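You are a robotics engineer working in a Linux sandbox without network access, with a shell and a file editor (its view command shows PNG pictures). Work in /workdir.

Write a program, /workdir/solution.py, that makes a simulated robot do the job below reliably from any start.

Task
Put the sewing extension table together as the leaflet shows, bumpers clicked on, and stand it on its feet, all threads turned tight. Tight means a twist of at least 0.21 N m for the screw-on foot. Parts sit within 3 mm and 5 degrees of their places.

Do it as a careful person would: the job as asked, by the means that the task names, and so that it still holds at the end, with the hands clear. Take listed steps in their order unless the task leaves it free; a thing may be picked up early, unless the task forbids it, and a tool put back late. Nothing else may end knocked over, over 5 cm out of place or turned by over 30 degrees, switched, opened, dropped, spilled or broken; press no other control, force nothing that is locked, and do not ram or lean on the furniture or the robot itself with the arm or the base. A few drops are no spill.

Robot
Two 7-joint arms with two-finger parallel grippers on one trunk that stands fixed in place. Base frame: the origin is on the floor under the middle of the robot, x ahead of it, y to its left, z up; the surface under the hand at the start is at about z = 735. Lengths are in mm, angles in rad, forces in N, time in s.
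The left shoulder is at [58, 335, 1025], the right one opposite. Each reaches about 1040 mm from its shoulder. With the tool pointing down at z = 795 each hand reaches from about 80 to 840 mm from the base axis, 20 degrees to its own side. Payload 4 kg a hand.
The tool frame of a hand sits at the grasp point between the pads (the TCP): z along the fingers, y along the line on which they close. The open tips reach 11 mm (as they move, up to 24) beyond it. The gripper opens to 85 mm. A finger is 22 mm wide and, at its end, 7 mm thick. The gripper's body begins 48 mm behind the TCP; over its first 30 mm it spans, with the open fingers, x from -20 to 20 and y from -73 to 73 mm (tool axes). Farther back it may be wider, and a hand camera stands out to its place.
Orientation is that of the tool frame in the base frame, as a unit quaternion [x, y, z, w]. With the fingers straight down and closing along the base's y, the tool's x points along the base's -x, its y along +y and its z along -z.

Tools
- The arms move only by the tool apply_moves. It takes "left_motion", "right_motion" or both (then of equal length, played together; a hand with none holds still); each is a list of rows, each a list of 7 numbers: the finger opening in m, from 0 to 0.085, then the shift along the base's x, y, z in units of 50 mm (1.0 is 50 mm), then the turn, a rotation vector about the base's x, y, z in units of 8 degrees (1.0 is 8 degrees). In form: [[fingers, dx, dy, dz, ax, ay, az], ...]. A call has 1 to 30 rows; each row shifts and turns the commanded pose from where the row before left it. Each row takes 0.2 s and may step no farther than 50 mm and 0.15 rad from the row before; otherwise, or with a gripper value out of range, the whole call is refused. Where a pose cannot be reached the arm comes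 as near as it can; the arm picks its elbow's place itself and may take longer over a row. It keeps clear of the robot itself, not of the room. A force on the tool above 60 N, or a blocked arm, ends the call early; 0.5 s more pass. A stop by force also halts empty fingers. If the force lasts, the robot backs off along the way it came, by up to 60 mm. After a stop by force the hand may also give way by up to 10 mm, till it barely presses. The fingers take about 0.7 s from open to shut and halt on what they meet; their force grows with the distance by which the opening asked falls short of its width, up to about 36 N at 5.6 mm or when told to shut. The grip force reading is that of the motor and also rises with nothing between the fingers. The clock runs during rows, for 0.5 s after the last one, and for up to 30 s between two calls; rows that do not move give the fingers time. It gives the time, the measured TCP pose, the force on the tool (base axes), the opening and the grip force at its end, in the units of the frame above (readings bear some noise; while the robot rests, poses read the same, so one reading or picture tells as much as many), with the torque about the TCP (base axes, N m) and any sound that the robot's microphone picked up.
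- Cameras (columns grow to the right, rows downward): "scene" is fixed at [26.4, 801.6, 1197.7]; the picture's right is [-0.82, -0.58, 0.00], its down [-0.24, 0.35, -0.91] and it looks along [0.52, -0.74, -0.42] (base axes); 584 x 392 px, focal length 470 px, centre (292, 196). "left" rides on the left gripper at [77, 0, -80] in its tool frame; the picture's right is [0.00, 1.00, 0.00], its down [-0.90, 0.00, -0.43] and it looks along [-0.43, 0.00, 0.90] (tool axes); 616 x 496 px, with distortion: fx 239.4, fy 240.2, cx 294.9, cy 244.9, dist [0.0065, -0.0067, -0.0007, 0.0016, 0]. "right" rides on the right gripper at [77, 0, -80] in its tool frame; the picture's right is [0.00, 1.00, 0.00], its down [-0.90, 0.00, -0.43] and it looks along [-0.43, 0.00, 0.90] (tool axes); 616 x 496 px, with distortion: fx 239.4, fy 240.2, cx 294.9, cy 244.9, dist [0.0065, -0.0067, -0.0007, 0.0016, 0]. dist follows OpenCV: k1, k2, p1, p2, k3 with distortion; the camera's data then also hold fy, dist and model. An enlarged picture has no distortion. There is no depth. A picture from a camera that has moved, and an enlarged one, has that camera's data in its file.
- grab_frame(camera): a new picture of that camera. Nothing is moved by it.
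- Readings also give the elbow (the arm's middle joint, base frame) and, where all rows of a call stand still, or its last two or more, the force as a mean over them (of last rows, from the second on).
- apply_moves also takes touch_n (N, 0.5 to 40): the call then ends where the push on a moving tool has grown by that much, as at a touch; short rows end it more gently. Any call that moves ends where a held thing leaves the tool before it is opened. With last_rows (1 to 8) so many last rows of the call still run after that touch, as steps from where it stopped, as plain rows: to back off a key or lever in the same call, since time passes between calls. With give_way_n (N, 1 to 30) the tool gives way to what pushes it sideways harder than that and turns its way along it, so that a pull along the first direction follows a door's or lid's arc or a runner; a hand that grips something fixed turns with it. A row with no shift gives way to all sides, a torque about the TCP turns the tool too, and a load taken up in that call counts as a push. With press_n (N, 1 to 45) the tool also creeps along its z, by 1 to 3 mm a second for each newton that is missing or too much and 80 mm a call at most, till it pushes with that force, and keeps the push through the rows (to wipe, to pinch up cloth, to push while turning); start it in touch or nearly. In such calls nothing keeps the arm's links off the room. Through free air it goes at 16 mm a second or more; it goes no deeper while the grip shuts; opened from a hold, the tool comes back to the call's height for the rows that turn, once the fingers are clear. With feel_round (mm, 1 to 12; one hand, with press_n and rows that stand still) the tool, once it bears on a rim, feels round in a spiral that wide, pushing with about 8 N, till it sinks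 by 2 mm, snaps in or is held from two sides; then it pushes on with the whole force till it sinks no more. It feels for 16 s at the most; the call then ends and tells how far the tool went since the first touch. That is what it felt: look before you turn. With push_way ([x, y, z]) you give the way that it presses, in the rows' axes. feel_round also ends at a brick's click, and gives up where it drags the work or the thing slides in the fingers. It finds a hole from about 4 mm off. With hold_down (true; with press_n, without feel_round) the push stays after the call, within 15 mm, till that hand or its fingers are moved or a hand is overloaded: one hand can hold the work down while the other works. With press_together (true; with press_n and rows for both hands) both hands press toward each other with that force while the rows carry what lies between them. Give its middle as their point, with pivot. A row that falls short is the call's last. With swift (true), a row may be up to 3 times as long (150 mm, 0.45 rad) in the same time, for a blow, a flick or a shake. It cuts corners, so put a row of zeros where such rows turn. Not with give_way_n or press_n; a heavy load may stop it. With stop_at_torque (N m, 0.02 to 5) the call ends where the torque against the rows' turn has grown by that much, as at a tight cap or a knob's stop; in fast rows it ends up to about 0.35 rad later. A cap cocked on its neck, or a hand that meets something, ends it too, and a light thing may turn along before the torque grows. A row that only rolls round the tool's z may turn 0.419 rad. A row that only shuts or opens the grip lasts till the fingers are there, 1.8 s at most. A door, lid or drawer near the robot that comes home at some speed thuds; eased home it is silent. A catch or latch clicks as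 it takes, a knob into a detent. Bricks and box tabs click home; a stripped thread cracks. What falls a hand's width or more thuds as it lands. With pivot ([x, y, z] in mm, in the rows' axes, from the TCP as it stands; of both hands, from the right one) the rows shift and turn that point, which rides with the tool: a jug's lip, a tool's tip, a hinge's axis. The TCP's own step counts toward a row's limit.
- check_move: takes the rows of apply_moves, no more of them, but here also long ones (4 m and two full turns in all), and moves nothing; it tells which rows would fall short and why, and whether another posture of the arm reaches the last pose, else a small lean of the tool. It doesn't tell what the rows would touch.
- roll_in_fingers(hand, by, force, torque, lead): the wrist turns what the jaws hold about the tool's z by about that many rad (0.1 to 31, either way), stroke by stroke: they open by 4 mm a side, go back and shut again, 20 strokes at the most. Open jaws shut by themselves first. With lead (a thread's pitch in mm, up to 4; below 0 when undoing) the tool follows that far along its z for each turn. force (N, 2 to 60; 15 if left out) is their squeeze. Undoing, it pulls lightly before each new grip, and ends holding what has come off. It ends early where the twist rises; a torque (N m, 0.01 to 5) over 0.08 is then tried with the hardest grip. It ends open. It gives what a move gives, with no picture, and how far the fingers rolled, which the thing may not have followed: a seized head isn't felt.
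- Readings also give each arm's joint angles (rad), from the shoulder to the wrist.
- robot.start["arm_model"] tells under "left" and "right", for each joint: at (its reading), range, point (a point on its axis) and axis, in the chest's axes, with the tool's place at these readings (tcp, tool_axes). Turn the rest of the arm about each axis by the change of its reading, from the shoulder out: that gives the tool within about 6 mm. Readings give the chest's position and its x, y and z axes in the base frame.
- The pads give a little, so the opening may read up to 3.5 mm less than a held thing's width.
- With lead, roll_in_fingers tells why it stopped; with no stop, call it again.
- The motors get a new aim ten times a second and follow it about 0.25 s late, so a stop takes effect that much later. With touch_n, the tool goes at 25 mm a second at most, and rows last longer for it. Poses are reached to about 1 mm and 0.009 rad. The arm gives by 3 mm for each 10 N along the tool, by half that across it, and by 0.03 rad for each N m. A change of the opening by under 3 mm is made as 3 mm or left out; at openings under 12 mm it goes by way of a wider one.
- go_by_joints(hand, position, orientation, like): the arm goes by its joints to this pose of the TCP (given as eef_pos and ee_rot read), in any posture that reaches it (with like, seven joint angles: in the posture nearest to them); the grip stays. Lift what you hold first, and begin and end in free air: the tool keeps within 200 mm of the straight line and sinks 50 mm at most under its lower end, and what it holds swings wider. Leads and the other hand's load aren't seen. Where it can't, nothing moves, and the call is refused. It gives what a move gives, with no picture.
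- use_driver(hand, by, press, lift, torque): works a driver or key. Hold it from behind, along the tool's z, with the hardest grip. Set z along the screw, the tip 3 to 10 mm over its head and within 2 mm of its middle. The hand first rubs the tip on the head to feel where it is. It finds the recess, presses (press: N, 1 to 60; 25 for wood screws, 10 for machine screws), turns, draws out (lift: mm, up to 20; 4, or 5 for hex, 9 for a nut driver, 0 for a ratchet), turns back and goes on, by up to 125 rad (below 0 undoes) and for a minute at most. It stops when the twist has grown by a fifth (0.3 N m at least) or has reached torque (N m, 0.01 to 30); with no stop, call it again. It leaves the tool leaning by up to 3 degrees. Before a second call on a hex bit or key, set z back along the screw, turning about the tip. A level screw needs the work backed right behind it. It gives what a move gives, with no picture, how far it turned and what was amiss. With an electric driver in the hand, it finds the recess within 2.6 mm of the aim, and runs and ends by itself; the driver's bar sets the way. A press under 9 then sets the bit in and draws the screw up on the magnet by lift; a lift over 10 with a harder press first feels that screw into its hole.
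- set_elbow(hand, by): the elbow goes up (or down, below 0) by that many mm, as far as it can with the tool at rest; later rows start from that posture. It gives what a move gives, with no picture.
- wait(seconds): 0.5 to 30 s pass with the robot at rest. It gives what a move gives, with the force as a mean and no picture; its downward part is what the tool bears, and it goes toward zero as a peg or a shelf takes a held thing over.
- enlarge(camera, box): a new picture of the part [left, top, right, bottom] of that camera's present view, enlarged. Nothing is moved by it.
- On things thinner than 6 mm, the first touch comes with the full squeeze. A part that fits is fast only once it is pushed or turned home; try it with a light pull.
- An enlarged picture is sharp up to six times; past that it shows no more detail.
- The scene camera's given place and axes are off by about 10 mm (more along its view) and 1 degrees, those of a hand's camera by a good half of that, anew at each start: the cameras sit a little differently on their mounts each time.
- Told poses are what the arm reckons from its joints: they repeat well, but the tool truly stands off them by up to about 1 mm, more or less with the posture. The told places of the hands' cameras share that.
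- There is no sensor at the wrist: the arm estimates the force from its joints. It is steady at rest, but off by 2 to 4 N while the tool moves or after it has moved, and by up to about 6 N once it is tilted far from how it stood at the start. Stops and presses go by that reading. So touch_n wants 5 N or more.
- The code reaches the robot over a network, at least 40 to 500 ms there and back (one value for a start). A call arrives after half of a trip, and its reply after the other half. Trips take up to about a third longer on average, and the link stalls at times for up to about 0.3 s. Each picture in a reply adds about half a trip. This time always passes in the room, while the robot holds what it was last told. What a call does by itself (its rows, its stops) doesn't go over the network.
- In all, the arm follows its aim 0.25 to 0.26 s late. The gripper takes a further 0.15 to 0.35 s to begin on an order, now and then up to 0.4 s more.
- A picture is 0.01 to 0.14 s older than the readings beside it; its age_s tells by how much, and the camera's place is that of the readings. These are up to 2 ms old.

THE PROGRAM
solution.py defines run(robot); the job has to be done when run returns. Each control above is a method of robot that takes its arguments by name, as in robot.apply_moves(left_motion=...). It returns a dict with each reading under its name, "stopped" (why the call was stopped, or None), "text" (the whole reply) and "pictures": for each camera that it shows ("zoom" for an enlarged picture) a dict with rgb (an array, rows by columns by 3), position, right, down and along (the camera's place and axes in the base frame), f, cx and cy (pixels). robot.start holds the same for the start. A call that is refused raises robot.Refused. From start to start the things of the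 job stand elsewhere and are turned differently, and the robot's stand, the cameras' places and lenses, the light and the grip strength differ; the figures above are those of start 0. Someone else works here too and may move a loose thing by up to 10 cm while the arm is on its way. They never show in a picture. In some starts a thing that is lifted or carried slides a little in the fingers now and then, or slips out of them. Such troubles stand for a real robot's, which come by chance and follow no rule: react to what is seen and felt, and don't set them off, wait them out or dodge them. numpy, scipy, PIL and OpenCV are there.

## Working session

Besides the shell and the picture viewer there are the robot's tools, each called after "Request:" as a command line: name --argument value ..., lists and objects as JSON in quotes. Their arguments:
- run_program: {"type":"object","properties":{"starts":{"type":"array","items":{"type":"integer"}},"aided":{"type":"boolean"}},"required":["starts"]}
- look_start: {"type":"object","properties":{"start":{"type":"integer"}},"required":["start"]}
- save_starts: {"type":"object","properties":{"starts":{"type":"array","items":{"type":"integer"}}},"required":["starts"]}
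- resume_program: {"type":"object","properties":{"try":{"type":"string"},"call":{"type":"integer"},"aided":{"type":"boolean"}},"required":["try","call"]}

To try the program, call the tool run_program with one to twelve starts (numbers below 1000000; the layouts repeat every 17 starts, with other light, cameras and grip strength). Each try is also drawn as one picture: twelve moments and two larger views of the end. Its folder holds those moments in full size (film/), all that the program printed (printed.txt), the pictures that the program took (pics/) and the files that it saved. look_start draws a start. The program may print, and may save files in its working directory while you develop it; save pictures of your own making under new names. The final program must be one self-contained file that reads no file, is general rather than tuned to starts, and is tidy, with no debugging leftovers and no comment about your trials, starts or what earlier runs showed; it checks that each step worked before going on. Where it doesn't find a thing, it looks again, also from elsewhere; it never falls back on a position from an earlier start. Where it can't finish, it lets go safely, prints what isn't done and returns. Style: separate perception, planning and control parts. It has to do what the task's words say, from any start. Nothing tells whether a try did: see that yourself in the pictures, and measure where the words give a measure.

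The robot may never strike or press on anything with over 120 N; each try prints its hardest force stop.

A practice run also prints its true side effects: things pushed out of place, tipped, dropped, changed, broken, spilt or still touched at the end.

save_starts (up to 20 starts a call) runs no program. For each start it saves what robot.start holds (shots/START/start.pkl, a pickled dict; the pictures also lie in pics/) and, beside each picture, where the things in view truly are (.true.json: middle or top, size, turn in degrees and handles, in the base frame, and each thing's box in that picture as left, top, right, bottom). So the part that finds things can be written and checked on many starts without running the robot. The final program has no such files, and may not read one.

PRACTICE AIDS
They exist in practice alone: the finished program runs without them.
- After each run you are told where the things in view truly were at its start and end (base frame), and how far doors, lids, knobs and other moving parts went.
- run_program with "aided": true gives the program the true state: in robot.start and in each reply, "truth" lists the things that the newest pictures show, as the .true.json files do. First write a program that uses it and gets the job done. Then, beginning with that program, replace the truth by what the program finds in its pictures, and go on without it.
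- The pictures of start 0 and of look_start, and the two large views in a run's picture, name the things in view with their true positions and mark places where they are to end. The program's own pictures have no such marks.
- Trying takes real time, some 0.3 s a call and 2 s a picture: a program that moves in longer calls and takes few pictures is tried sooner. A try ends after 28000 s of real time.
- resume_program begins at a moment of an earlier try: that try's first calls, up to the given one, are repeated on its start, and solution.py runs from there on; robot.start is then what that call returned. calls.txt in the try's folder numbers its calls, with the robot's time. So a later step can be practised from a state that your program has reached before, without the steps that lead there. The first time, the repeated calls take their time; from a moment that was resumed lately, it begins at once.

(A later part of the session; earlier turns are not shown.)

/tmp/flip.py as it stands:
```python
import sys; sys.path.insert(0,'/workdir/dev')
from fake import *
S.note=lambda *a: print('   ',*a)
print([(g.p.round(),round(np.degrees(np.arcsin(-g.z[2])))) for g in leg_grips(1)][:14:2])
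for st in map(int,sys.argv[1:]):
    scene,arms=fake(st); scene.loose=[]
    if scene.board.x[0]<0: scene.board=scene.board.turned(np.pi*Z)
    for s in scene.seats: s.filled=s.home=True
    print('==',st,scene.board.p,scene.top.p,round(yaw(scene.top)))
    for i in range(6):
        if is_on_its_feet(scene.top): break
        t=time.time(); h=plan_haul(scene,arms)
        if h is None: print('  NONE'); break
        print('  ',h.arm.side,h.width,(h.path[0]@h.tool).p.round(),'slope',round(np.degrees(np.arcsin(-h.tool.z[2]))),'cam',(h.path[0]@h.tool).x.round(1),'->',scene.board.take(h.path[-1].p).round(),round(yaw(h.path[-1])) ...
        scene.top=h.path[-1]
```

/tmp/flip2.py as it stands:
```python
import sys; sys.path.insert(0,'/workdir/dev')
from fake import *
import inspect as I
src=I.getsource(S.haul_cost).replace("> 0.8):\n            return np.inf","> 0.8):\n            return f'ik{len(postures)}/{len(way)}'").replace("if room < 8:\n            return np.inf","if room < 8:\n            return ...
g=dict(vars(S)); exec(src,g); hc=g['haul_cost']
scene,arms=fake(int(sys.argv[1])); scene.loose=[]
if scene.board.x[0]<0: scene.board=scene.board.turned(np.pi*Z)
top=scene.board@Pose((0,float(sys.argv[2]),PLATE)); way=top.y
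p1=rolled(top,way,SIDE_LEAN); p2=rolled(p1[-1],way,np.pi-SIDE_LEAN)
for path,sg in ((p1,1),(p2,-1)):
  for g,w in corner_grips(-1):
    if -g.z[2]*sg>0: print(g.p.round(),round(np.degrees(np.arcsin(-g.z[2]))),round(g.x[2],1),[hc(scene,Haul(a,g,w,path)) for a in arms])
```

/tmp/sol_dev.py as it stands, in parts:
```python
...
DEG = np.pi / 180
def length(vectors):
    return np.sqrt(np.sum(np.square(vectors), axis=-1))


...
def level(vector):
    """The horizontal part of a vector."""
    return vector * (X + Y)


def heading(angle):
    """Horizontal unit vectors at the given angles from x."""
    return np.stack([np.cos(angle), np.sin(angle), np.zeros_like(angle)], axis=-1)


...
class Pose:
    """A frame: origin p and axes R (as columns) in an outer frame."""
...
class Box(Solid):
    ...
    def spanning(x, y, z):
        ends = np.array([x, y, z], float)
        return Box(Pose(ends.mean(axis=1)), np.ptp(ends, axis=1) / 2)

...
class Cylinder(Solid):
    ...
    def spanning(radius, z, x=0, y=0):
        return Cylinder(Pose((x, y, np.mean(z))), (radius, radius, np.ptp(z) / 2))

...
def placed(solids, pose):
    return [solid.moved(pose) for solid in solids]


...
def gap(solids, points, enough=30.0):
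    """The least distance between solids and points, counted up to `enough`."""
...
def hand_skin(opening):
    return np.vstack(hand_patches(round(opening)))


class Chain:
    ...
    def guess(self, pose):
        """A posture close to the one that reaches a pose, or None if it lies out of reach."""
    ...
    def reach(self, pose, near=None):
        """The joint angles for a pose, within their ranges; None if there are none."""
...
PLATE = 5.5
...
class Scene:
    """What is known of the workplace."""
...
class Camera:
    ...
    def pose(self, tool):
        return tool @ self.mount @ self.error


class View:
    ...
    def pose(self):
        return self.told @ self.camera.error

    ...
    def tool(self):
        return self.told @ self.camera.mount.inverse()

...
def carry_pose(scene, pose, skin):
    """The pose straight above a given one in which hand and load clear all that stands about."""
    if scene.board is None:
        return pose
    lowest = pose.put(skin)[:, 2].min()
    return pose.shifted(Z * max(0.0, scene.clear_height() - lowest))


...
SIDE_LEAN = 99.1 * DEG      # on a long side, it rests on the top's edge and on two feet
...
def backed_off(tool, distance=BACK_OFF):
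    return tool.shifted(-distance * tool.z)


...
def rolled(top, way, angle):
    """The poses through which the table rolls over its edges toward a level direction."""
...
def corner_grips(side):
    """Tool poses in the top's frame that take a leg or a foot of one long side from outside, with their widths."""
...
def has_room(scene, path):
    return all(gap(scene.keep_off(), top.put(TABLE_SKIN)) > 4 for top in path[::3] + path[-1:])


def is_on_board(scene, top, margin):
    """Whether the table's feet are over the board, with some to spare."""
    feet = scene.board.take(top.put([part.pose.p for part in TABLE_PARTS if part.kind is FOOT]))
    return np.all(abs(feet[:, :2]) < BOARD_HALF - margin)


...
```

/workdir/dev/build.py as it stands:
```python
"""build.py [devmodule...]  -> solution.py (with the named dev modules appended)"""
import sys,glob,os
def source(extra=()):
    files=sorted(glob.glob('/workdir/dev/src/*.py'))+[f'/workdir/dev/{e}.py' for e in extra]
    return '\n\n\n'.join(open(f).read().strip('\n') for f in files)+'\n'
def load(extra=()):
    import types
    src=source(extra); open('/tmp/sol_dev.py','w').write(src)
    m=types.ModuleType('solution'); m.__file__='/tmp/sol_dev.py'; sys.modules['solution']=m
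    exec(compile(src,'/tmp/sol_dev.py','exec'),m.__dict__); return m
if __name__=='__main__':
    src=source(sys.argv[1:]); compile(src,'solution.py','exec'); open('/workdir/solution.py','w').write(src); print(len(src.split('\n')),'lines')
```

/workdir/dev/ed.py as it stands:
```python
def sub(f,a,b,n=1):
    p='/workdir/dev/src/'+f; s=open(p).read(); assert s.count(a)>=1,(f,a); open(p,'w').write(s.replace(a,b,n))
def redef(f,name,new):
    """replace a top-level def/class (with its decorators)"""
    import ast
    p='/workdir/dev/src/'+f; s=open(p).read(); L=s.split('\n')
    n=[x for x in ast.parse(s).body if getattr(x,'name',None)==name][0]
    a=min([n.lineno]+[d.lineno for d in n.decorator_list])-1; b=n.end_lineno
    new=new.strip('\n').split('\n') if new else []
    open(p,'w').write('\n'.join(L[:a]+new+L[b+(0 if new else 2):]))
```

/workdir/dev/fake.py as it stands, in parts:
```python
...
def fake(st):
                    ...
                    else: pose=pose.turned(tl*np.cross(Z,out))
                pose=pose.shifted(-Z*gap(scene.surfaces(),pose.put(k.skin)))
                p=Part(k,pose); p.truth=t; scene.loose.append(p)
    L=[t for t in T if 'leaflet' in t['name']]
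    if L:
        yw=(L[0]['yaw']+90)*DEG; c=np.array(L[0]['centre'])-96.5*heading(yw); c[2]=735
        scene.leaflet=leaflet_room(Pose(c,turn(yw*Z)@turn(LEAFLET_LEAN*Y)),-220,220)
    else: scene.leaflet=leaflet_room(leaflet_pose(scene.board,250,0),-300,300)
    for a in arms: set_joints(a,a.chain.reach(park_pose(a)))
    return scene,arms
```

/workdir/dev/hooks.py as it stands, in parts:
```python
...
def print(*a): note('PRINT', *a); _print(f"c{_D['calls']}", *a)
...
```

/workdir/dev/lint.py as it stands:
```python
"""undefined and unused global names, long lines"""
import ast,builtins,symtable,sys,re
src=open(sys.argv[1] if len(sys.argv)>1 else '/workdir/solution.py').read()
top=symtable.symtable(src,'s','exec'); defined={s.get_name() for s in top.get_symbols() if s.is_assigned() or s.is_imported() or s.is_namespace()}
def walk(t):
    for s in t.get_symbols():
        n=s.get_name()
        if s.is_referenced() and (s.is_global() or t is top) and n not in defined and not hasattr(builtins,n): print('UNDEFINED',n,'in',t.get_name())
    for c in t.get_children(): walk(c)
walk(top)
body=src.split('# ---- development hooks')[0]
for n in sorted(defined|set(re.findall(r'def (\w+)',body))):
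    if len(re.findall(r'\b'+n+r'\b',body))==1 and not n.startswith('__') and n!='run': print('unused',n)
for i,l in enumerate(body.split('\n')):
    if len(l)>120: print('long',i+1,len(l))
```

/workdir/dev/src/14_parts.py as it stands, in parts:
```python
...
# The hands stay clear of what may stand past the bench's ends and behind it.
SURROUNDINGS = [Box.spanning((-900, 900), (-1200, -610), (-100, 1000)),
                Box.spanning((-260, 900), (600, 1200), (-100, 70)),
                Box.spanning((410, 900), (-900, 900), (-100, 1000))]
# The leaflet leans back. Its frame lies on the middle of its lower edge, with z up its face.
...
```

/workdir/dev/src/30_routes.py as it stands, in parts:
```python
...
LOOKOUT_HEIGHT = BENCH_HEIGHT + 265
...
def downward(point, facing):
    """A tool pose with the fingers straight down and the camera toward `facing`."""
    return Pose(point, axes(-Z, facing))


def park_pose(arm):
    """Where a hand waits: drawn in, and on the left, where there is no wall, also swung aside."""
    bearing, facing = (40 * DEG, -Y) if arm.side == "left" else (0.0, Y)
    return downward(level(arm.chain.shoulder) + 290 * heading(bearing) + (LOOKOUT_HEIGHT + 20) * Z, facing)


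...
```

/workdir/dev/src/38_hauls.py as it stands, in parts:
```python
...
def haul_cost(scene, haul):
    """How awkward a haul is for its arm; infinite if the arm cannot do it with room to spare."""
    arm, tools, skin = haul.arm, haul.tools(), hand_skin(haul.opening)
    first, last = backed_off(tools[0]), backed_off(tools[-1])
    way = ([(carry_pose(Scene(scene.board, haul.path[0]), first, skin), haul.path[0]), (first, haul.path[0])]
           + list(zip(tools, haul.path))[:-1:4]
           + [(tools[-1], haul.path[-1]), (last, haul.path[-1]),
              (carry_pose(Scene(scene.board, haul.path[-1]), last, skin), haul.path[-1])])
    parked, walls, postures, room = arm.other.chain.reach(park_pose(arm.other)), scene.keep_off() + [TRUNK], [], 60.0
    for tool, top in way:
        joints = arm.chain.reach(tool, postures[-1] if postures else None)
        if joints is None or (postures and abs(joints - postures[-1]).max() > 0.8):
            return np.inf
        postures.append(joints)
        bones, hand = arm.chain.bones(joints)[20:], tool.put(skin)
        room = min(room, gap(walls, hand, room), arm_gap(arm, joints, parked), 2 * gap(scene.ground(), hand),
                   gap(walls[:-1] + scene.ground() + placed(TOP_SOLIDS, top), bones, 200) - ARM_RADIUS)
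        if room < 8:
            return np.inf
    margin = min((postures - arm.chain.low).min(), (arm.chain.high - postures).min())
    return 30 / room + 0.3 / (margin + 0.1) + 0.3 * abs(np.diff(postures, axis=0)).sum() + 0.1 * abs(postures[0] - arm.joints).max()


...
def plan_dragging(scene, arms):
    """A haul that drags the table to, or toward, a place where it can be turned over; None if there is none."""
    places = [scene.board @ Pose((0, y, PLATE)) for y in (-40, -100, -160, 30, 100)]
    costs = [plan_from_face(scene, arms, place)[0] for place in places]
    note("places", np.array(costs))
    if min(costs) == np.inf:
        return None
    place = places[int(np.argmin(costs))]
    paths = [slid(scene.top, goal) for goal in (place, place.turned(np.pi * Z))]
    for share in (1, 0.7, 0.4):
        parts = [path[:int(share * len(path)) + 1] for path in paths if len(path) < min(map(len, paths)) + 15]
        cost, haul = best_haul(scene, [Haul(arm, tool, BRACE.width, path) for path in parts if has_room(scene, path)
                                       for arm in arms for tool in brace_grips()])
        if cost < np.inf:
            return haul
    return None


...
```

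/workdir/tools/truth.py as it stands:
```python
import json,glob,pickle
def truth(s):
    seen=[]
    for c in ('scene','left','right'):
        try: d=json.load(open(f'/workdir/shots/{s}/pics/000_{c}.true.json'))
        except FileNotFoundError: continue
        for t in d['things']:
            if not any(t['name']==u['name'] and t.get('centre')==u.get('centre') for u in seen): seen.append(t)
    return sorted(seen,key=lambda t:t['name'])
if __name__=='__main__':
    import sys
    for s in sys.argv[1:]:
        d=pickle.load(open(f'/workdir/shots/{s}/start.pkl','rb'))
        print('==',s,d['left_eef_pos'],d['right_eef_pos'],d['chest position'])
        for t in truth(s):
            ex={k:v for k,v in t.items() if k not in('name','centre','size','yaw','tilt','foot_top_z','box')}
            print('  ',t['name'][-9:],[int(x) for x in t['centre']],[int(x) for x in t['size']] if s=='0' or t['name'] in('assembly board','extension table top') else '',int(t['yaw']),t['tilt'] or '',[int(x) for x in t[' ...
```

```bash
cd /workdir && sed -i '/leg_grips/d' /tmp/flip.py && (python3 /tmp/flip.py 0 1 2 3 4 5 6 7 8 > /tmp/f1.txt 2>&1 &  python3 /tmp/flip.py 9 10 11 12 13 14 15 16 > /tmp/f2.txt 2>&1; wait; cat /tmp/f1.txt /tmp/f2.txt)
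```

```text
== 0 [530.  50. 744.] [530.   50.  749.5] -90
    places [11.38 11.7    inf   inf   inf]
   left 22.0 [615.  50. 775.] slope 90 cam [ 0. -1.  0.] -> [  0. -40.   6.] 180 0 cost 3.2 6.0s
   left 28.6 [405. -78. 824.] slope 76 cam [0.  1.  0.2] -> [  0.  93. 109.] 180 99 cost 6.3 1.0s
   left 22.0 [655. 189. 944.] slope -26 cam [-0.  -1.  -0.3] -> [  0. 246.  72.] 180 180 cost 5.1 0.5s
== 1 [533.  55. 744.] [533.   55.  749.5] -91
    places [11.23 11.58   inf   inf   inf]
   left 22.0 [618.  54. 775.] slope 90 cam [-0. -1.  0.] -> [  0. -40.   6.] 179 0 cost 3.2 3.5s
   left 28.6 [406. -71. 824.] slope 76 cam [0.  1.  0.2] -> [ -0.  93. 109.] 179 99 cost 6.2 1.0s
   left 22.0 [410. 196. 944.] slope -26 cam [-0.  -1.  -0.3] -> [  0. 246.  72.] 179 180 cost 5.1 0.5s
== 2 [430. -50. 744.] [430.  -50.  749.5] -90
    places [inf inf inf inf inf]
  NONE
== 3 [436.  92. 744.] [436.   92.  749.5] -89
    places [9.36 8.77  inf  inf  inf]
   right 22.0 [351.  91. 775.] slope 90 cam [-0.  1.  0.] -> [   0. -100.    6.] -179 0 cost 3.0 4.4s
   left 28.6 [564. -92. 824.] slope 84 cam [ 0.  -1.  -0.1] -> [  0.  33. 109.] -179 99 cost 5.0 1.1s
   left 22.0 [560. 173. 944.] slope -26 cam [ 0.  -1.  -0.3] -> [  0. 186.  72.] -179 180 cost 3.7 0.6s
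== 4 [490.  94. 744.] [490.   94.  749.5] -91
    places [12.3  10.84   inf   inf   inf]
   right 22.0 [405.  95. 775.] slope 90 cam [0. 1. 0.] -> [  -0. -100.    6.] 179 0 cost 3.0 4.1s
   left 28.6 [362. -90. 824.] slope 84 cam [0.  1.  0.1] -> [  0.  33. 109.] 179 99 cost 6.4 1.0s
   left 22.0 [616. 171. 944.] slope -26 cam [-0.  -1.  -0.3] -> [  0. 186.  72.] 179 180 cost 4.4 0.5s
== 5 [480. 100. 744.] [506.   54.  749.5] 0
   left 28.6 [381. -34. 824.] slope 76 cam [0.  1.  0.2] -> [ 26.  87. 109.] 0 99 cost 6.3 1.0s
   left 22.0 [381. 233. 944.] slope -26 cam [ 0.  -1.  -0.3] -> [ 26. 240.  72.] 0 180 cost 5.4 0.5s
== 6 [385. -36. 744.] [385.  -36.  749.5] -89
    places [9.74  inf  inf  inf  inf]
   right 22.0 [470. -35. 775.] slope 90 cam [-0.  1.  0.] -> [ -0. -40.   6.] 1 0 cost 3.1 3.7s
   left 28.6 [ 512. -160.  824.] slope 84 cam [-0.   1.   0.1] -> [ -0.  93. 109.] 1 99 cost 5.3 0.9s
   left 22.0 [508. 105. 944.] slope -26 cam [ 0.  -1.  -0.3] -> [ -0. 246.  72.] 1 180 cost 4.4 0.5s
== 7 [389.  85. 744.] [400.  101.  749.5] -18
    places [8.61 8.56 9.54  inf  inf]
   right 22.0 [426. 182. 775.] slope 90 cam [-1.   0.3  0. ] -> [   0. -100.    6.] 1 0 cost 2.9 4.0s
   left 28.6 [ 517. -101.  824.] slope 76 cam [ 0.  -1.  -0.2] -> [ -0.  33. 109.] 1 99 cost 4.6 1.0s
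   left 22.0 [513. 166. 944.] slope -26 cam [ 0.  -1.  -0.3] -> [ -0. 186.  72.] 1 180 cost 3.9 0.6s
== 8 [379.  99. 744.] [460.   43.  749.5] 180
    places [8.83 8.56 9.45  inf  inf]
   right 22.0 [460. 128. 775.] slope 90 cam [-1.  0.  0.] -> [   0. -100.    6.] 180 0 cost 2.7 4.0s
   left 28.6 [504. -89. 824.] slope 76 cam [-0.  -1.  -0.2] -> [  0.  33. 109.] 180 99 cost 4.7 1.0s
   left 22.0 [504. 178. 944.] slope -26 cam [-0.  -1.  -0.3] -> [  0. 186.  72.] 180 180 cost 3.9 0.6s
== 9 [391. 140. 744.] [391.  140.  749.5] -88
    places [9.06 8.36 8.89  inf  inf]
   right 22.0 [306. 137. 775.] slope 90 cam [-0.  1.  0.] -> [  -0. -100.    6.] -178 0 cost 3.0 6.6s
   left 28.6 [523. -46. 823.] slope 68 cam [ 0.  -0.9 -0.4] -> [  0.  33. 109.] -178 99 cost 4.5 1.1s
   left 22.0 [513. 223. 944.] slope -26 cam [ 0.  -1.  -0.3] -> [  0. 186.  72.] -178 180 cost 3.9 0.6s
== 10 [480. 150. 744.] [480.  150.  749.5] -90
    places [11.44 11.28 10.28   inf   inf]
   right 22.0 [395. 150. 775.] slope 90 cam [-0.  1.  0.] -> [   0. -160.    6.] 180 0 cost 2.9 4.3s
   left 28.6 [355. -96. 824.] slope 84 cam [0.  1.  0.1] -> [  0. -27. 109.] 180 99 cost 6.4 1.0s
   left 22.0 [605. 169. 944.] slope -26 cam [-0.  -1.  -0.3] -> [  0. 126.  72.] 180 180 cost 3.9 0.6s
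== 11 [470.  39. 744.] [470.   39.  749.5] -89
    places [9.26  inf  inf  inf  inf]
   left 22.0 [555.  40. 775.] slope 90 cam [ 0. -1.  0.] -> [ -0. -40.   6.] -179 0 cost 3.1 4.3s
   left 28.6 [597. -85. 824.] slope 84 cam [ 0.  -1.  -0.1] -> [  0.  93. 109.] -179 99 cost 5.3 1.0s
   left 22.0 [593. 180. 944.] slope -26 cam [ 0.  -1.  -0.3] -> [  0. 246.  72.] -179 180 cost 4.0 0.5s
== 12 [434.  51. 744.] [434.   51.  749.5] -91
    places [ 8.94 13.1    inf   inf   inf]
   right 22.0 [519.  50. 775.] slope 90 cam [0. 1. 0.] -> [  0. -40.   6.] -1 0 cost 3.0 4.3s
   left 28.6 [557. -80. 824.] slope 76 cam [-0.  -1.  -0.2] -> [ -0.  93. 109.] -1 99 cost 4.9 1.1s
   left 22.0 [561. 188. 944.] slope -26 cam [-0.  -1.  -0.3] -> [ -0. 246.  72.] -1 180 cost 4.1 0.6s
== 13 [530. 150. 744.] [596.  105.  749.5] 81
    places [ 9.69 10.97 10.5    inf   inf]
   left 22.0 [512. 118. 775.] slope 90 cam [-0.2 -1.   0. ] -> [  0. -40.   6.] 180 0 cost 3.2 4.1s
   left 28.6 [405.  20. 823.] slope 68 cam [-0.  -0.9 -0.4] -> [  0.  93. 109.] 180 99 cost 5.1 1.0s
   left 22.0 [405. 289. 944.] slope -26 cam [-0.  -1.  -0.3] -> [  0. 246.  72.] 180 180 cost 4.6 0.5s
== 14 [480. 100. 744.] [480.  100.  749.5] -90
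    places [11.19 10.36   inf   inf   inf]
   right 22.0 [395. 100. 775.] slope 90 cam [-0.  1.  0.] -> [   0. -100.    6.] 180 0 cost 3.0 4.2s
   left 28.6 [355. -86. 824.] slope 84 cam [0.  1.  0.1] -> [  0.  33. 109.] 180 99 cost 6.4 1.0s
   left 22.0 [605. 179. 944.] slope -26 cam [-0.  -1.  -0.3] -> [  0. 186.  72.] 180 180 cost 3.9 0.5s
== 15 [541. -38. 744.] [541.  -38.  749.5] -91
    places [inf inf inf inf inf]
  NONE
== 16 [439.  57. 744.] [439.   57.  749.5] -90
    places [ 8.96 12.98   inf   inf   inf]
   right 22.0 [524.  57. 775.] slope 90 cam [-0.  1.  0.] -> [  0. -40.   6.] 0 0 cost 3.1 4.4s
   left 28.6 [564. -71. 824.] slope 76 cam [-0.  -1.  -0.2] -> [  0.  93. 109.] 0 99 cost 4.9 1.1s
   left 22.0 [564. 196. 944.] slope -26 cam [-0.  -1.  -0.3] -> [  0. 246.  72.] 0 180 cost 4.1 0.5s
```

```bash
cd /workdir && sed 's/way=top.y/way=-top.y/; s/corner_grips(-1)/corner_grips(1)/' /tmp/flip2.py > /tmp/flip2m.py && python3 /tmp/flip2m.py 2 100 | tail -24;  python3 /tmp/flip2m.py 15 100 | tail -12; python3 tools/truth.py 2 | head -30
```

```text
[-125.   86.   74.] 84 -0.1 ['room9/18 30 1 30 148 148', 'ik11/18']
[-125.   86.   74.] 84 0.1 ['room9/18 30 1 30 148 148', 'ik11/18']
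[125.  94.  71.] 50 -0.6 ['ik10/18', 'ik0/18']
[125.  94.  71.] 50 0.6 ['ik10/18', 'ik0/18']
[125.  92.  73.] 60 -0.5 ['ik10/18', 'ik0/18']
[125.  92.  73.] 60 0.5 ['ik10/18', 'ik0/18']
[125.  90.  73.] 68 -0.4 ['ik9/18', 'ik0/18']
[125.  90.  73.] 68 0.4 ['ik9/18', 'ik0/18']
[125.  88.  74.] 76 -0.2 ['ik9/18', 'ik0/18']
[125.  88.  74.] 76 0.2 ['ik9/18', 'ik0/18']
[125.  86.  74.] 84 -0.1 ['ik8/18', np.float64(6.22256979236903)]
[125.  86.  74.] 84 0.1 ['ik8/18', np.float64(6.512994791948604)]
[-125.   98.   31.] -26 -0.9 ['room5/16 30 1 30 148 113', 'ik10/16']
[-125.   98.   31.] -26 0.9 ['room5/16 30 -28 30 148 113', 'room13/16 30 556 8 3 113']
[-125.   98.   30.] -20 -0.9 ['room5/16 30 -16 30 148 117', 'ik10/16']
[-125.   98.   30.] -20 0.9 ['room4/16 30 -0 30 148 117', 'room13/16 30 556 -3 -11 117']
[-125.   99.   31.] -14 -1.0 ['room5/16 30 -34 30 148 121', 'ik9/16']
[-125.   99.   31.] -14 1.0 ['room4/16 30 -17 30 148 121', 'room12/16 30 556 18 1 121']
[125.  98.  31.] -26 -0.9 ['ik4/16', 'room13/16 30 556 28 3 113']
[125.  98.  31.] -26 0.9 ['ik4/16', 'room13/16 30 556 8 3 113']
[125.  98.  30.] -20 -0.9 ['ik4/16', 'room13/16 30 556 29 -12 117']
[125.  98.  30.] -20 0.9 ['ik4/16', 'room13/16 30 556 -3 -12 117']
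[125.  99.  31.] -14 -1.0 ['ik3/16', 'room12/16 30 556 30 0 121']
[125.  99.  31.] -14 1.0 ['ik3/16', 'room12/16 30 556 18 0 121']
[-125.   98.   31.] -26 -0.9 ['room6/16 30 -20 30 148 113', 'room13/16 30 556 28 3 113']
[-125.   98.   31.] -26 0.9 ['room5/16 30 -6 30 148 113', 'room13/16 30 556 8 3 113']
[-125.   98.   30.] -20 -0.9 ['room5/16 30 6 30 148 117', 'ik12/16']
[-125.   98.   30.] -20 0.9 ['room5/16 30 -19 30 148 117', 'room13/16 30 556 -3 -11 117']
[-125.   99.   31.] -14 -1.0 ['room5/16 30 -11 30 148 121', 'room12/16 30 556 30 1 121']
[-125.   99.   31.] -14 1.0 ['room4/16 30 5 30 148 121', 'room12/16 30 556 18 1 121']
[125.  98.  31.] -26 -0.9 ['ik0/16', 'ik0/16']
[125.  98.  31.] -26 0.9 ['ik0/16', 'ik0/16']
[125.  98.  30.] -20 -0.9 ['ik0/16', 'ik0/16']
[125.  98.  30.] -20 0.9 ['ik0/16', 'ik0/16']
[125.  99.  31.] -14 -1.0 ['ik0/16', 'room12/16 30 556 30 0 121']
[125.  99.  31.] -14 1.0 ['ik0/16', 'room12/16 30 556 18 0 121']
== 2 [501.0, 209.4, 1054.7] [462.9, -285.8, 1021.3] [0.1, 0.1, 1024.8]
   bly board [430, -50, 739] [800, 340, 9] -90  [735, 744] 
   table top [430, -50, 778] [300, 220, 67] -90  [744, 811] 
   leaflet [758, -74, 868]  -93  [735, 1000] 
   ed bumper [292, 273, 752]  -132  [744, 760] 
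   ed bumper [317, -428, 752]  174  [744, 760] 
   w-on foot [422, 145, 753]  109  [744, 762] 
   w-on foot [567, -394, 753]  50  [744, 762] 
   w-on foot [273, 226, 753]  -80  [744, 762] 
   w-on foot [387, -366, 753]  71  [744, 762] 
   ble brace [587, -6, 748]  -91  [744, 752] 
   ble brace [430, -255, 748]  1  [744, 752] 
   table leg [304, 376, 758]  -38  [735, 781] 
   table leg [471, -488, 758]  -122  [735, 781] 
   table leg [588, 306, 767]  47  [744, 790] 
   table leg [597, -292, 767]  -89  [744, 790] 
```

```bash
cd /workdir && grep -n "park_pose" dev/src/*.py dev/*.py && python3 - <<'EOF'
import sys; sys.path.insert(0,'dev')
from ed import *
redef('30_routes.py','park_pose','''def park_pose(scene, arm):
    """Where a hand waits: drawn in, and swung aside as far as the wall on the right allows."""
    if arm.side == "left":
        bearing, facing = 40 * DEG, -Y
    else:
        spare = 0.0 if scene.board is None else gap(placed([WALL], scene.board), arm.chain.shoulder[None] + 290 * X, 999)
        bearing, facing = -np.clip((spare - 160) / 290, 0, 0.6), Y
    return downward(level(arm.chain.shoulder) + 290 * heading(bearing) + (LOOKOUT_HEIGHT + 20) * Z, facing)
''')
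sub('14_parts.py','''SURROUNDINGS = [Box.spanning((-900, 900), (-1200, -610), (-100, 1000)),
                Box.spanning((-260, 900), (600, 1200), (-100, 70)),
                Box.spanning((410, 900), (-900, 900), (-100, 1000))]''','''WALL = Box.spanning((-900, 900), (-1200, -610), (-100, 1000))
SURROUNDINGS = [WALL, Box.spanning((-260, 900), (600, 1200), (-100, 70)),
                Box.spanning((410, 900), (-900, 900), (-100, 1000))]''')
sub('34_transfers.py','park_pose(arm.other)','park_pose(scene, arm.other)')
sub('38_hauls.py','park_pose(arm.other)','park_pose(scene, arm.other)')
sub('40_arms.py','park_pose(arm)','park_pose(scene, arm)')
sub('38_hauls.py','(-40, -100, -160, 30, 100)','(-15, -50, -100, -160)')
EOF
sed -i 's/park_pose(a)/park_pose(scene,a)/' dev/fake.py; sed -i 's/^    for a in arms: set_joints/    if scene.board.x[0]<0: scene.board=scene.board.turned(np.pi*Z)\n&/' dev/fake.py; python3 /tmp/flip.py 2 15 6; python3 /tmp/flip2.py 15 -15 | head -24
```

```text
dev/src/30_routes.py:14:def park_pose(arm):
dev/src/34_transfers.py:28:        self.other_joints = arm.other.chain.reach(park_pose(arm.other)) if other_joints is None else other_joints
dev/src/38_hauls.py:88:    parked, walls, postures, room = arm.other.chain.reach(park_pose(arm.other)), scene.keep_off() + [TRUNK], [], 60.0
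dev/src/40_arms.py:138:    pose = park_pose(arm)
dev/fake.py:40:    for a in arms: set_joints(a,a.chain.reach(park_pose(a)))
== 2 [430. -50. 744.] [430.  -50.  749.5] -90
    places [inf inf inf inf]
  NONE
== 15 [541. -38. 744.] [541.  -38.  749.5] -91
    places [11.38 11.69   inf   inf]
   right 22.0 [626. -39. 775.] slope 90 cam [0. 1. 0.] -> [ -0. -15.   6.] -1 0 cost 3.2 3.4s
   left 28.6 [ 414. -139.  824.] slope 76 cam [0.  1.  0.2] -> [ -0. 118. 109.] -1 99 cost 5.3 1.3s
   left 22.0 [419. 128. 944.] slope -26 cam [-0.  -1.  -0.3] -> [ -0. 271.  72.] -1 180 cost 6.1 0.5s
== 6 [385. -36. 744.] [385.  -36.  749.5] -89
    places [10.15 10.06   inf   inf]
   left 22.0 [470. -35. 775.] slope 90 cam [ 0. -1.  0.] -> [  0. -50.   6.] -179 0 cost 3.1 4.2s
   left 28.6 [ 512. -170.  824.] slope 84 cam [ 0.  -1.  -0.1] -> [  0.  83. 109.] -179 99 cost 5.7 1.0s
   left 22.0 [508.  95. 944.] slope -26 cam [ 0.  -1.  -0.3] -> [  0. 236.  72.] -179 180 cost 4.3 0.5s
[-125.  -97.   35.] 30 -0.9 ['ik0/18', 'room3/18 30 505 -2 148 148']
[-125.  -97.   35.] 30 0.9 ['ik0/18', 'ik1/18']
[125. -97.  35.] 30 -0.9 ['ik0/18', 'room3/18 30 556 -2 118 148']
[125. -97.  35.] 30 0.9 ['ik0/18', 'ik10/18']
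[-125.  -94.   71.] 50 -0.6 ['ik0/18', 'ik12/18']
[-125.  -94.   71.] 50 0.6 ['ik0/18', 'ik12/18']
[-125.  -92.   73.] 60 -0.5 ['ik0/18', 'ik11/18']
[-125.  -92.   73.] 60 0.5 ['ik0/18', 'ik11/18']
[-125.  -90.   73.] 68 -0.4 [np.float64(6.224130850157211), 'ik10/18']
[-125.  -90.   73.] 68 0.4 [np.float64(5.748452041614168), 'ik10/18']
[-125.  -88.   74.] 76 -0.2 ['ik14/18', 'ik10/18']
[-125.  -88.   74.] 76 0.2 [np.float64(5.298648228017922), 'ik10/18']
[-125.  -86.   74.] 84 -0.1 ['ik13/18', 'ik9/18']
[-125.  -86.   74.] 84 0.1 [np.float64(5.8474130004940355), 'ik9/18']
[125. -94.  71.] 50 -0.6 ['ik0/18', 'ik8/18']
[125. -94.  71.] 50 0.6 ['ik0/18', 'ik8/18']
[125. -92.  73.] 60 -0.5 ['ik0/18', 'ik8/18']
[125. -92.  73.] 60 0.5 ['ik0/18', 'ik8/18']
[125. -90.  73.] 68 -0.4 ['ik0/18', 'ik7/18']
[125. -90.  73.] 68 0.4 ['ik0/18', 'ik7/18']
[125. -88.  74.] 76 -0.2 ['ik0/18', 'ik7/18']
[125. -88.  74.] 76 0.2 ['ik0/18', 'ik7/18']
[125. -86.  74.] 84 -0.1 ['ik0/18', 'ik6/18']
[125. -86.  74.] 84 0.1 ['ik0/18', 'ik6/18']
```

```bash
cd /workdir && python3 /tmp/flip2.py 2 -15 | awk 'NR>4' | cut -c1-110; python3 - <<'EOF'
import sys; sys.path.insert(0,'/workdir/dev')
from fake import *
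scene,arms=fake(2); print(park_pose(scene,arms[1]).p, arms[1].joints, arms[0].chain.shoulder, arms[0].chain.low, arms[0].chain.high, scene.leaflet.pose.p)
top=scene.board@Pose((0,-15,PLATE)); p1=rolled(top,top.y,SIDE_LEAN); p2=rolled(p1[-1],top.y,np.pi-SIDE_LEAN)
print(has_room(scene,p1),has_room(scene,p2),is_on_board(scene,p2[-1],12))
EOF
```

```text
[-125.  -94.   71.] 50 -0.6 ['ik0/18', 'ik2/18']
[-125.  -94.   71.] 50 0.6 ['ik0/18', 'ik2/18']
[-125.  -92.   73.] 60 -0.5 ['ik0/18', 'ik2/18']
[-125.  -92.   73.] 60 0.5 ['ik0/18', 'ik2/18']
[-125.  -90.   73.] 68 -0.4 ['ik13/18', 'ik11/18']
[-125.  -90.   73.] 68 0.4 ['ik13/18', 'ik11/18']
[-125.  -88.   74.] 76 -0.2 ['ik12/18', 'ik10/18']
[-125.  -88.   74.] 76 0.2 ['ik12/18', 'ik10/18']
[-125.  -86.   74.] 84 -0.1 ['ik11/18', 'ik10/18']
[-125.  -86.   74.] 84 0.1 ['ik11/18', 'ik10/18']
[125. -94.  71.] 50 -0.6 ['ik0/18', 'ik11/18']
[125. -94.  71.] 50 0.6 ['ik0/18', 'ik11/18']
[125. -92.  73.] 60 -0.5 ['ik0/18', 'ik10/18']
[125. -92.  73.] 60 0.5 ['ik0/18', 'ik10/18']
[125. -90.  73.] 68 -0.4 ['ik0/18', 'ik9/18']
[125. -90.  73.] 68 0.4 ['ik0/18', 'ik9/18']
[125. -88.  74.] 76 -0.2 ['ik0/18', 'ik9/18']
[125. -88.  74.] 76 0.2 ['ik0/18', 'ik9/18']
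[125. -86.  74.] 84 -0.1 ['ik0/18', 'ik8/18']
[125. -86.  74.] 84 0.1 ['ik0/18', 'ik8/18']
[-125.  -98.   31.] -26 -0.9 ['ik10/16', 'ik7/16']
[-125.  -98.   31.] -26 0.9 ['room14/16 3 556 -2 24 113', 'ik7/16']
[-125.  -98.   30.] -20 -0.9 ['ik10/16', 'ik6/16']
[-125.  -98.   30.] -20 0.9 ['room13/16 3 556 -3 15 117', 'ik6/16']
[-125.  -99.   31.] -14 -1.0 ['ik9/16', 'ik6/16']
[-125.  -99.   31.] -14 1.0 ['room13/16 3 556 -16 -9 121', 'ik6/16']
[125. -98.  31.] -26 -0.9 [np.float64(4.316670268795855), 'ik4/16']
[125. -98.  31.] -26 0.9 ['room14/16 3 556 -2 24 113', 'ik4/16']
[125. -98.  30.] -20 -0.9 ['room14/16 13 556 24 1 117', 'ik4/16']
[125. -98.  30.] -20 0.9 ['room13/16 3 556 -3 15 117', 'ik4/16']
[125. -99.  31.] -14 -1.0 ['room13/16 13 556 27 -9 121', 'ik3/16']
[125. -99.  31.] -14 1.0 ['room13/16 3 556 -16 -9 121', 'ik3/16']
[ 301.75 -490.41 1020.  ] [-0.59 -0.01  0.    1.95 -0.    1.19  2.16] [  59.97  330.12 1024.8 ] [-2.95 -2.1  -2.95  0.3  -2.95 -1.96 -2.93] [2.95 2.1  2.95 2.47 2.95 1.96 2.93] [794.53 -75.91 784.11]
True True True
```

```bash
cd /workdir && python3 - <<'EOF'
import sys; sys.path.insert(0,'/workdir/dev')
from fake import *
scene,arms=fake(2); a=arms[0]; c=a.chain
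print(length(c.points[3]-c.points[1]),length(c.points[5]-c.points[3]),length(c.tool.p-c.points[5]), c.points)
top=scene.board@Pose((0,-15,PLATE))
for g,w in corner_grips(-1):
    if g.p[0]>0 and -g.z[2]>0.9:
        t=top@g; b=backed_off(t); cp=carry_pose(Scene(scene.board,top),b,hand_skin(45))
        print(t.p,cp.p,c.guess(cp),c.reach(cp),c.reach(t))
EOF
```

```text
420.80221628209136 314.4768283348839 309.5000807754464 [[  59.97  330.12  896.4 ]
 [  58.87  335.42 1024.8 ]
 [ 148.06  360.26 1213.8 ]
 [ 235.55  373.59 1404.8 ]
 [ 410.59  263.26 1378.5 ]
 [ 500.92  209.8  1364.2 ]
 [ 500.92  209.6  1196.7 ]]
[ 555.   -155.24  822.98] [ 555.   -177.72  878.61] None None None
[ 555.   -155.24  822.98] [ 555.   -177.72  878.61] None None None
[ 555.   -153.39  823.58] [ 555.  -167.9  881.8] None None None
[ 555.   -153.39  823.58] [ 555.  -167.9  881.8] None None None
[ 555.   -151.46  823.92] [ 555.   -157.74  883.59] None None [0.8  1.26 0.   0.39 0.07 1.57 0.77]
[ 555.   -151.46  823.92] [ 555.   -157.74  883.59] None None [ 0.8   1.26  0.    0.39  0.07  1.57 -2.38]
```

```bash
cd /workdir && python3 - <<'EOF'
import sys; sys.path.insert(0,'dev')
from ed import *
sub('38_hauls.py','''[scene.board @ Pose((0, y, PLATE)) for y in (-15, -50, -100, -160)]''','''[scene.board @ Pose((x, y, PLATE)) for x in (-18, 0, 18) for y in (-15, -50, -100, -160)]''')
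EOF
python3 /tmp/flip.py 2 15 6 0
```

```text
== 2 [430. -50. 744.] [430.  -50.  749.5] -90
    places [10.52   inf   inf   inf   inf   inf   inf   inf 11.45 11.66 12.31   inf]
   left 22.0 [515. -50. 775.] slope 90 cam [ 0. -1.  0.] -> [-18. -15.   6.] 180 0 cost 3.0 16.1s
   left 28.6 [ 537. -151.  824.] slope 84 cam [-0.  -1.  -0.1] -> [-18. 118. 109.] 180 99 cost 6.1 1.5s
   left 22.0 [537. 114. 944.] slope -26 cam [-0.  -1.  -0.3] -> [-18. 271.  72.] 180 180 cost 4.4 0.6s
== 15 [541. -38. 744.] [541.  -38.  749.5] -91
    places [11.33   inf   inf   inf 11.38 11.69   inf   inf 10.8  10.97   inf   inf]
   right 22.0 [626. -39. 775.] slope 90 cam [0. 1. 0.] -> [ 18. -15.   6.] -1 0 cost 3.2 10.0s
   left 28.6 [ 432. -140.  824.] slope 76 cam [0.  1.  0.2] -> [ 18. 118. 109.] -1 99 cost 5.2 1.3s
   left 22.0 [437. 128. 944.] slope -26 cam [-0.  -1.  -0.3] -> [ 18. 271.  72.] -1 180 cost 5.6 0.5s
== 6 [385. -36. 744.] [385.  -36.  749.5] -89
    places [10.47  9.89   inf   inf 10.15 10.06   inf   inf  9.6    inf   inf   inf]
   left 22.0 [470. -35. 775.] slope 90 cam [ 0. -1.  0.] -> [ 18. -15.   6.] -179 0 cost 3.1 12.0s
   left 28.6 [ 530. -135.  824.] slope 84 cam [ 0.  -1.  -0.1] -> [ 18. 118. 109.] -179 99 cost 5.1 1.4s
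   left 22.0 [525. 130. 944.] slope -26 cam [ 0.  -1.  -0.3] -> [ 18. 271.  72.] -179 180 cost 4.5 0.6s
== 0 [530.  50. 744.] [530.   50.  749.5] -90
    places [11.36  9.89 10.03 12.64 10.82 10.18 10.23 13.86 10.39 10.33 11.02   inf]
   right 22.0 [445.  50. 775.] slope 90 cam [-0.  1.  0.] -> [-18. -50.   6.] 180 0 cost 3.1 12.9s
   left 28.6 [387. -88. 824.] slope 76 cam [0.  1.  0.2] -> [-18.  83. 109.] 180 99 cost 5.6 1.1s
   left 22.0 [637. 179. 944.] slope -26 cam [-0.  -1.  -0.3] -> [-18. 236.  72.] 180 180 cost 4.3 0.6s
```

```bash
cd /workdir && python3 - <<'EOF'
import sys; sys.path.insert(0,'dev')
from ed import *
sub('38_hauls.py','''    return 30 / room + 0.3 / (margin + 0.1) + 0.3 * abs(np.diff(postures, axis=0)).sum() + 0.1 * abs(postures[0] - arm.joints).max()''','''    swings = 0.3 * abs(np.diff(postures, axis=0)).sum() + 0.1 * abs(postures[0] - arm.joints).max()
    return 30 / room + 0.2 / (margin + 0.02) + swings''')
EOF
python3 /tmp/flip.py 2 & python3 /tmp/flip.py 0; wait; python3 dev/build.py hooks; python3 dev/lint.py
```

```text
== 0 [530.  50. 744.] [530.   50.  749.5] -90
    places [12.52  9.98 10.1  12.45 11.21 10.49 10.18 17.24 10.54 10.59 12.46   inf]
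   left 22.0 [615.  50. 775.] slope 90 cam [ 0. -1.  0.] -> [-18. -50.   6.] 180 0 cost 3.0 15.3s
   left 28.6 [387. -88. 824.] slope 76 cam [0.  1.  0.2] -> [-18.  83. 109.] 180 99 cost 5.6 1.1s
   left 22.0 [637. 179. 944.] slope -26 cam [-0.  -1.  -0.3] -> [-18. 236.  72.] 180 180 cost 4.3 0.6s
== 2 [430. -50. 744.] [430.  -50.  749.5] -90
    places [11.95   inf   inf   inf   inf   inf   inf   inf 12.36 14.41 15.94   inf]
   left 22.0 [515. -50. 775.] slope 90 cam [ 0. -1.  0.] -> [-18. -15.   6.] 180 0 cost 3.0 16.0s
   left 28.6 [ 537. -151.  824.] slope 84 cam [-0.  -1.  -0.1] -> [-18. 118. 109.] 180 99 cost 7.6 1.4s
   left 22.0 [537. 114. 944.] slope -26 cam [-0.  -1.  -0.3] -> [-18. 271.  72.] 180 180 cost 4.3 0.6s
2622 lines
unused checkpoint
long 911 122
long 1149 121
long 1272 122
long 1280 122
long 1491 122
long 1721 124
long 2247 123
long 2380 121
long 2451 162
```

Request:
run_program --starts '[2,5,10,3]'

```text
start 2: the simulator could not run this start; take another

start 5: the simulator could not run this start; take another

start 10: the simulator could not run this start; take another

start 3: the simulator could not run this start; take another
```

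```bash
cd /workdir; ls -la runs | tail -8; ls runs/014* 2>/dev/null | head -30
```

```text
drwxr-xr-x  5 agent agent 4096 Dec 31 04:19 012_start0
drwxr-xr-x  5 agent agent 4096 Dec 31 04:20 012_start13
drwxr-xr-x  6 agent agent 4096 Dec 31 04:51 012_start4
drwxr-xr-x  6 agent agent 4096 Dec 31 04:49 012_start9
drwxr-xr-x  6 agent agent 4096 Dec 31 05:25 013_start0
drwxr-xr-x  6 agent agent 4096 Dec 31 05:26 013_start13
drwxr-xr-x  6 agent agent 4096 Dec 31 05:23 013_start4
drwxr-xr-x  6 agent agent 4096 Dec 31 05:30 013_start9
```

Request:
run_program --starts '[19,22,27,20]'

```text
start 19: the program ran to its end; ended at 2237 s after 1144 calls; force stops 0; side effects: none; picture: runs/015_start19/film.png
truly, at the start (base frame, mm): extension table top middle [430.0, -50.0, 778.0], turned -90.0 degrees; table brace middle [587.0, -6.0, 748.0], turned -91.0 degrees; table brace middle [430.0, -255.0, 748.0], turned 1.0 degrees; table leg middle [304.0, 376.0, 758.0], turned -38.0 degrees; table leg middle [471.0, -488.0, 758.0], turned -122.0 degrees; table leg middle [588.0, 306.0, 767.0], turned 47.0 degrees; table leg middle [597.0, -292.0, 767.0], turned -89.0 degrees; red bumper middle [292.0, 273.0, 752.0], turned -132.0 degrees; red bumper middle [317.0, -428.0, 752.0], turned 174.0 degrees; screw-on foot middle [422.0, 145.0, 753.0], turned 109.0 degrees; screw-on foot middle [567.0, -394.0, 753.0], turned 50.0 degrees; screw-on foot middle [273.0, 226.0, 753.0], turned -80.0 degrees; screw-on foot middle [387.0, -366.0, 753.0], turned 71.0 degrees; assembly board middle [430.0, -50.0, 739.0], turned -90.0 degrees; leaflet middle [758.0, -74.0, 868.0], turned -93.0 degrees
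truly, at the end (base frame, mm): extension table top middle [405.0, 227.0, 788.0], turned -178.0 degrees; table brace middle [403.0, 312.0, 812.0], turned 2.0 degrees; table leg middle [283.0, 138.0, 785.0], turned -106.0 degrees; table leg middle [532.0, 147.0, 785.0], turned 110.0 degrees; table leg middle [277.0, 308.0, 785.0], turned 159.0 degrees; red bumper middle [366.0, 254.0, 807.0], turned -142.0 degrees; screw-on foot middle [277.0, 308.0, 753.0], turned -106.0 degrees; screw-on foot middle [533.0, 147.0, 753.0], turned -21.0 degrees; screw-on foot middle [283.0, 138.0, 753.0], turned 108.0 degrees
c559 Trying again: the fingers missed the foot.

start 22: the program crashed; ended at 707 s after 431 calls; force stops 0; side effects: ext foot3 is still touched; picture: runs/015_start22/film.png
truly, at the start (base frame, mm): extension table top middle [506.0, 54.0, 778.0], turned 0.0 degrees; table brace middle [480.0, 305.0, 748.0], turned -1.0 degrees; table brace middle [480.0, -105.0, 748.0], turned 1.0 degrees; table leg middle [586.0, 521.0, 758.0], turned -71.0 degrees; table leg middle [478.0, -289.0, 767.0], turned -129.0 degrees; table leg middle [630.0, 470.0, 767.0], turned -4.0 degrees; table leg middle [598.0, -340.0, 758.0], turned -100.0 degrees; red bumper middle [606.0, 367.0, 752.0], turned 176.0 degrees; red bumper middle [494.0, -160.0, 752.0], turned -148.0 degrees; screw-on foot middle [647.0, 216.0, 753.0], turned -103.0 degrees; screw-on foot middle [608.0, -240.0, 753.0], turned -73.0 degrees; screw-on foot middle [303.0, 201.0, 750.0], turned 109.0 degrees; screw-on foot middle [658.0, -165.0, 750.0], turned -128.0 degrees; assembly board middle [480.0, 100.0, 739.0], turned -90.0 degrees; leaflet middle [866.0, 176.0,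 868.0], turned -103.0 degrees
truly, at the end (base frame, mm): extension table top middle [508.0, 55.0, 778.0], turned -1.0 degrees; table brace middle [509.0, 140.0, 754.0], turned 179.0 degrees; table brace middle [507.0, -30.0, 754.0], turned -1.0 degrees; table leg middle [384.0, 142.0, 781.0], turned -58.0 degrees; table leg middle [632.0, -32.0, 781.0], turned -100.0 degrees; table leg middle [635.0, 138.0, 781.0], turned -109.0 degrees; table leg middle [382.0, -28.0, 781.0], turned -146.0 degrees; red bumper middle [546.0, 82.0, 758.0], turned 145.0 degrees; red bumper middle [546.0, 26.0, 758.0], turned -119.0 degrees; screw-on foot middle [634.0, 139.0, 818.0], turned -155.0 degrees; screw-on foot middle [608.0, -240.0, 753.0], turned -73.0 degrees; screw-on foot middle [384.0, 141.0, 818.0], turned -11.0 degrees; screw-on foot middle [382.0, -29.0, 819.0], turned 41.0 degrees; assembly board middle [480.0, 100.0, 739.0], turned -90.0 degrees
Traceback (most recent call last):
  File "solution.py", line 2612, in run
    if 'arm_model' in robot.start and not robot.start.get('t'): return _run(robot)
                                                                       ~~~~^^^^^^^
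  File "solution.py", line 2543, in run
    finish(scene, arms)
    ~~~~~~^^^^^^^^^^^^^
  File "solution.py", line 2528, in finish
    if not next_step(scene, arms):
           ~~~~~~~~~^^^^^^^^^^^^^
  File "solution.py", line 2493, in next_step
    (mount if arm.load.direct and arm.load.failures < 2 else set_down)(scene, arm)
    ~~~~~~~~~~~~~~~~~~~~~~~~~~~~~~~~~~~~~~~~~~~~~~~~~~~~~~~~~~~~~~~~~~^^^^^^^^^^^^
  File "solution.py", line 2269, in mount
    start_thread(scene, arm, seat)
    ~~~~~~~~~~~~^^^^^^^^^^^^^^^^^^
  File "solution.py", line 2332, in start_thread
    stroke = free_roll(Berths(scene, arm), arm.pose, ROLLING_OPENING)
  File "solution.py", line 1585, in free_roll
    sense = np.sign(arm.chain.forward(joints)[2][6] @ tool.z)
                    ~~~~~~~~~~~~~~~~~^^^^^^^^
  File "solution.py", line 278, in forward
    change = (joints - self.rest)[:, None, None]
              ~~~~~~~^~~~~~~~~~~
TypeError: unsupported operand type(s) for -: 'NoneType' and 'float'

start 27: the program ran to its end; ended at 2428 s after 1223 calls; force stops 0; side effects: none; picture: runs/015_start27/film.png
truly, at the start (base frame, mm): extension table top middle [480.0, 150.0, 778.0], turned -90.0 degrees; table brace middle [480.0, 355.0, 748.0], turned -1.0 degrees; table brace middle [327.0, 71.0, 748.0], turned -84.0 degrees; table leg middle [618.0, 572.0, 758.0], turned 107.0 degrees; table leg middle [679.0, 11.0, 745.0], turned -98.0 degrees; table leg middle [378.0, 478.0, 767.0], turned -119.0 degrees; table leg middle [396.0, -201.0, 767.0], turned -126.0 degrees; red bumper middle [573.0, 582.0, 743.0], turned -90.0 degrees; red bumper middle [636.0, -289.0, 743.0], turned 42.0 degrees; screw-on foot middle [406.0, 573.0, 744.0], turned 13.0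 degrees; screw-on foot middle [439.0, -129.0, 753.0], turned 67.0 degrees; screw-on foot middle [509.0, 523.0, 753.0], turned -29.0 degrees; screw-on foot middle [554.0, -231.0, 753.0], turned 45.0 degrees; assembly board middle [480.0, 150.0, 739.0], turned -90.0 degrees
truly, at the end (base frame, mm): extension table top middle [461.0, 282.0, 788.0], turned -179.0 degrees; table brace middle [459.0, 367.0, 812.0], turned 1.0 degrees; table leg middle [587.0, 198.0, 785.0], turned 148.0 degrees; table leg middle [334.0, 365.0, 785.0], turned 83.0 degrees; table leg middle [336.0, 195.0, 785.0], turned -6.0 degrees; screw-on foot middle [335.0, 365.0, 753.0], turned -164.0 degrees; screw-on foot middle [586.0, 198.0, 753.0], turned -153.0 degrees; screw-on foot middle [336.0, 195.0, 753.0], turned 86.0 degrees
c301 Trying again: the right hand was stopped on its way: stopped (right hand): the held thing left the tool; the commanded pose is now the measured one.
c363 Trying again: the left hand was stopped on its way: stopped (left hand): the held thing left the tool; the commanded pose is now the measured one.
c409 Trying again: the left hand was stopped on its way: stopped (left hand): the held thing left the tool; the commanded pose is now the measured one.
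c453 Trying again: the left hand was stopped on its way: stopped (left hand): the held thing left the tool; the commanded pose is now the measured one.

start 20: the program ran to its end; ended at 1951 s after 1064 calls; force stops 0; side effects: none; picture: runs/015_start20/film.png
truly, at the start (base frame, mm): extension table top middle [436.0, 92.0, 778.0], turned -89.0 degrees; table brace middle [383.0, 310.0, 748.0], turned -173.0 degrees; table brace middle [583.0, -311.0, 748.0], turned -86.0 degrees; table leg middle [589.0, 446.0, 767.0], turned 101.0 degrees; table leg middle [437.0, -338.0, 758.0], turned -83.0 degrees; table leg middle [591.0, 258.0, 767.0], turned 15.0 degrees; table leg middle [275.0, -58.0, 767.0], turned 156.0 degrees; red bumper middle [280.0, 97.0, 752.0], turned -67.0 degrees; red bumper middle [252.0, -92.0, 743.0], turned 153.0 degrees; screw-on foot middle [396.0, 461.0, 753.0], turned 150.0 degrees; screw-on foot middle [600.0, 86.0, 753.0], turned 73.0 degrees; screw-on foot middle [454.0, 488.0, 753.0], turned 6.0 degrees; screw-on foot middle [492.0, -300.0, 753.0], turned -141.0 degrees; assembly board middle [436.0, 92.0, 739.0], turned -89.0 degrees
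truly, at the end (base frame, mm): extension table top middle [413.0, 282.0, 789.0], turned -179.0 degrees; table brace middle [411.0, 367.0, 812.0], turned -179.0 degrees; table leg middle [540.0, 199.0, 785.0], turned -85.0 degrees; table leg middle [286.0, 364.0, 785.0], turned 136.0 degrees; table leg middle [290.0, 194.0, 786.0], turned -64.0 degrees; screw-on foot middle [286.0, 364.0, 753.0], turned -115.0 degrees; screw-on foot middle [290.0, 194.0, 754.0], turned 127.0 degrees; screw-on foot middle [540.0, 199.0, 753.0], turned -20.0 degrees
c226 Trying again: the leg did not go on.
c459 Trying again: the fingers missed the foot.
```

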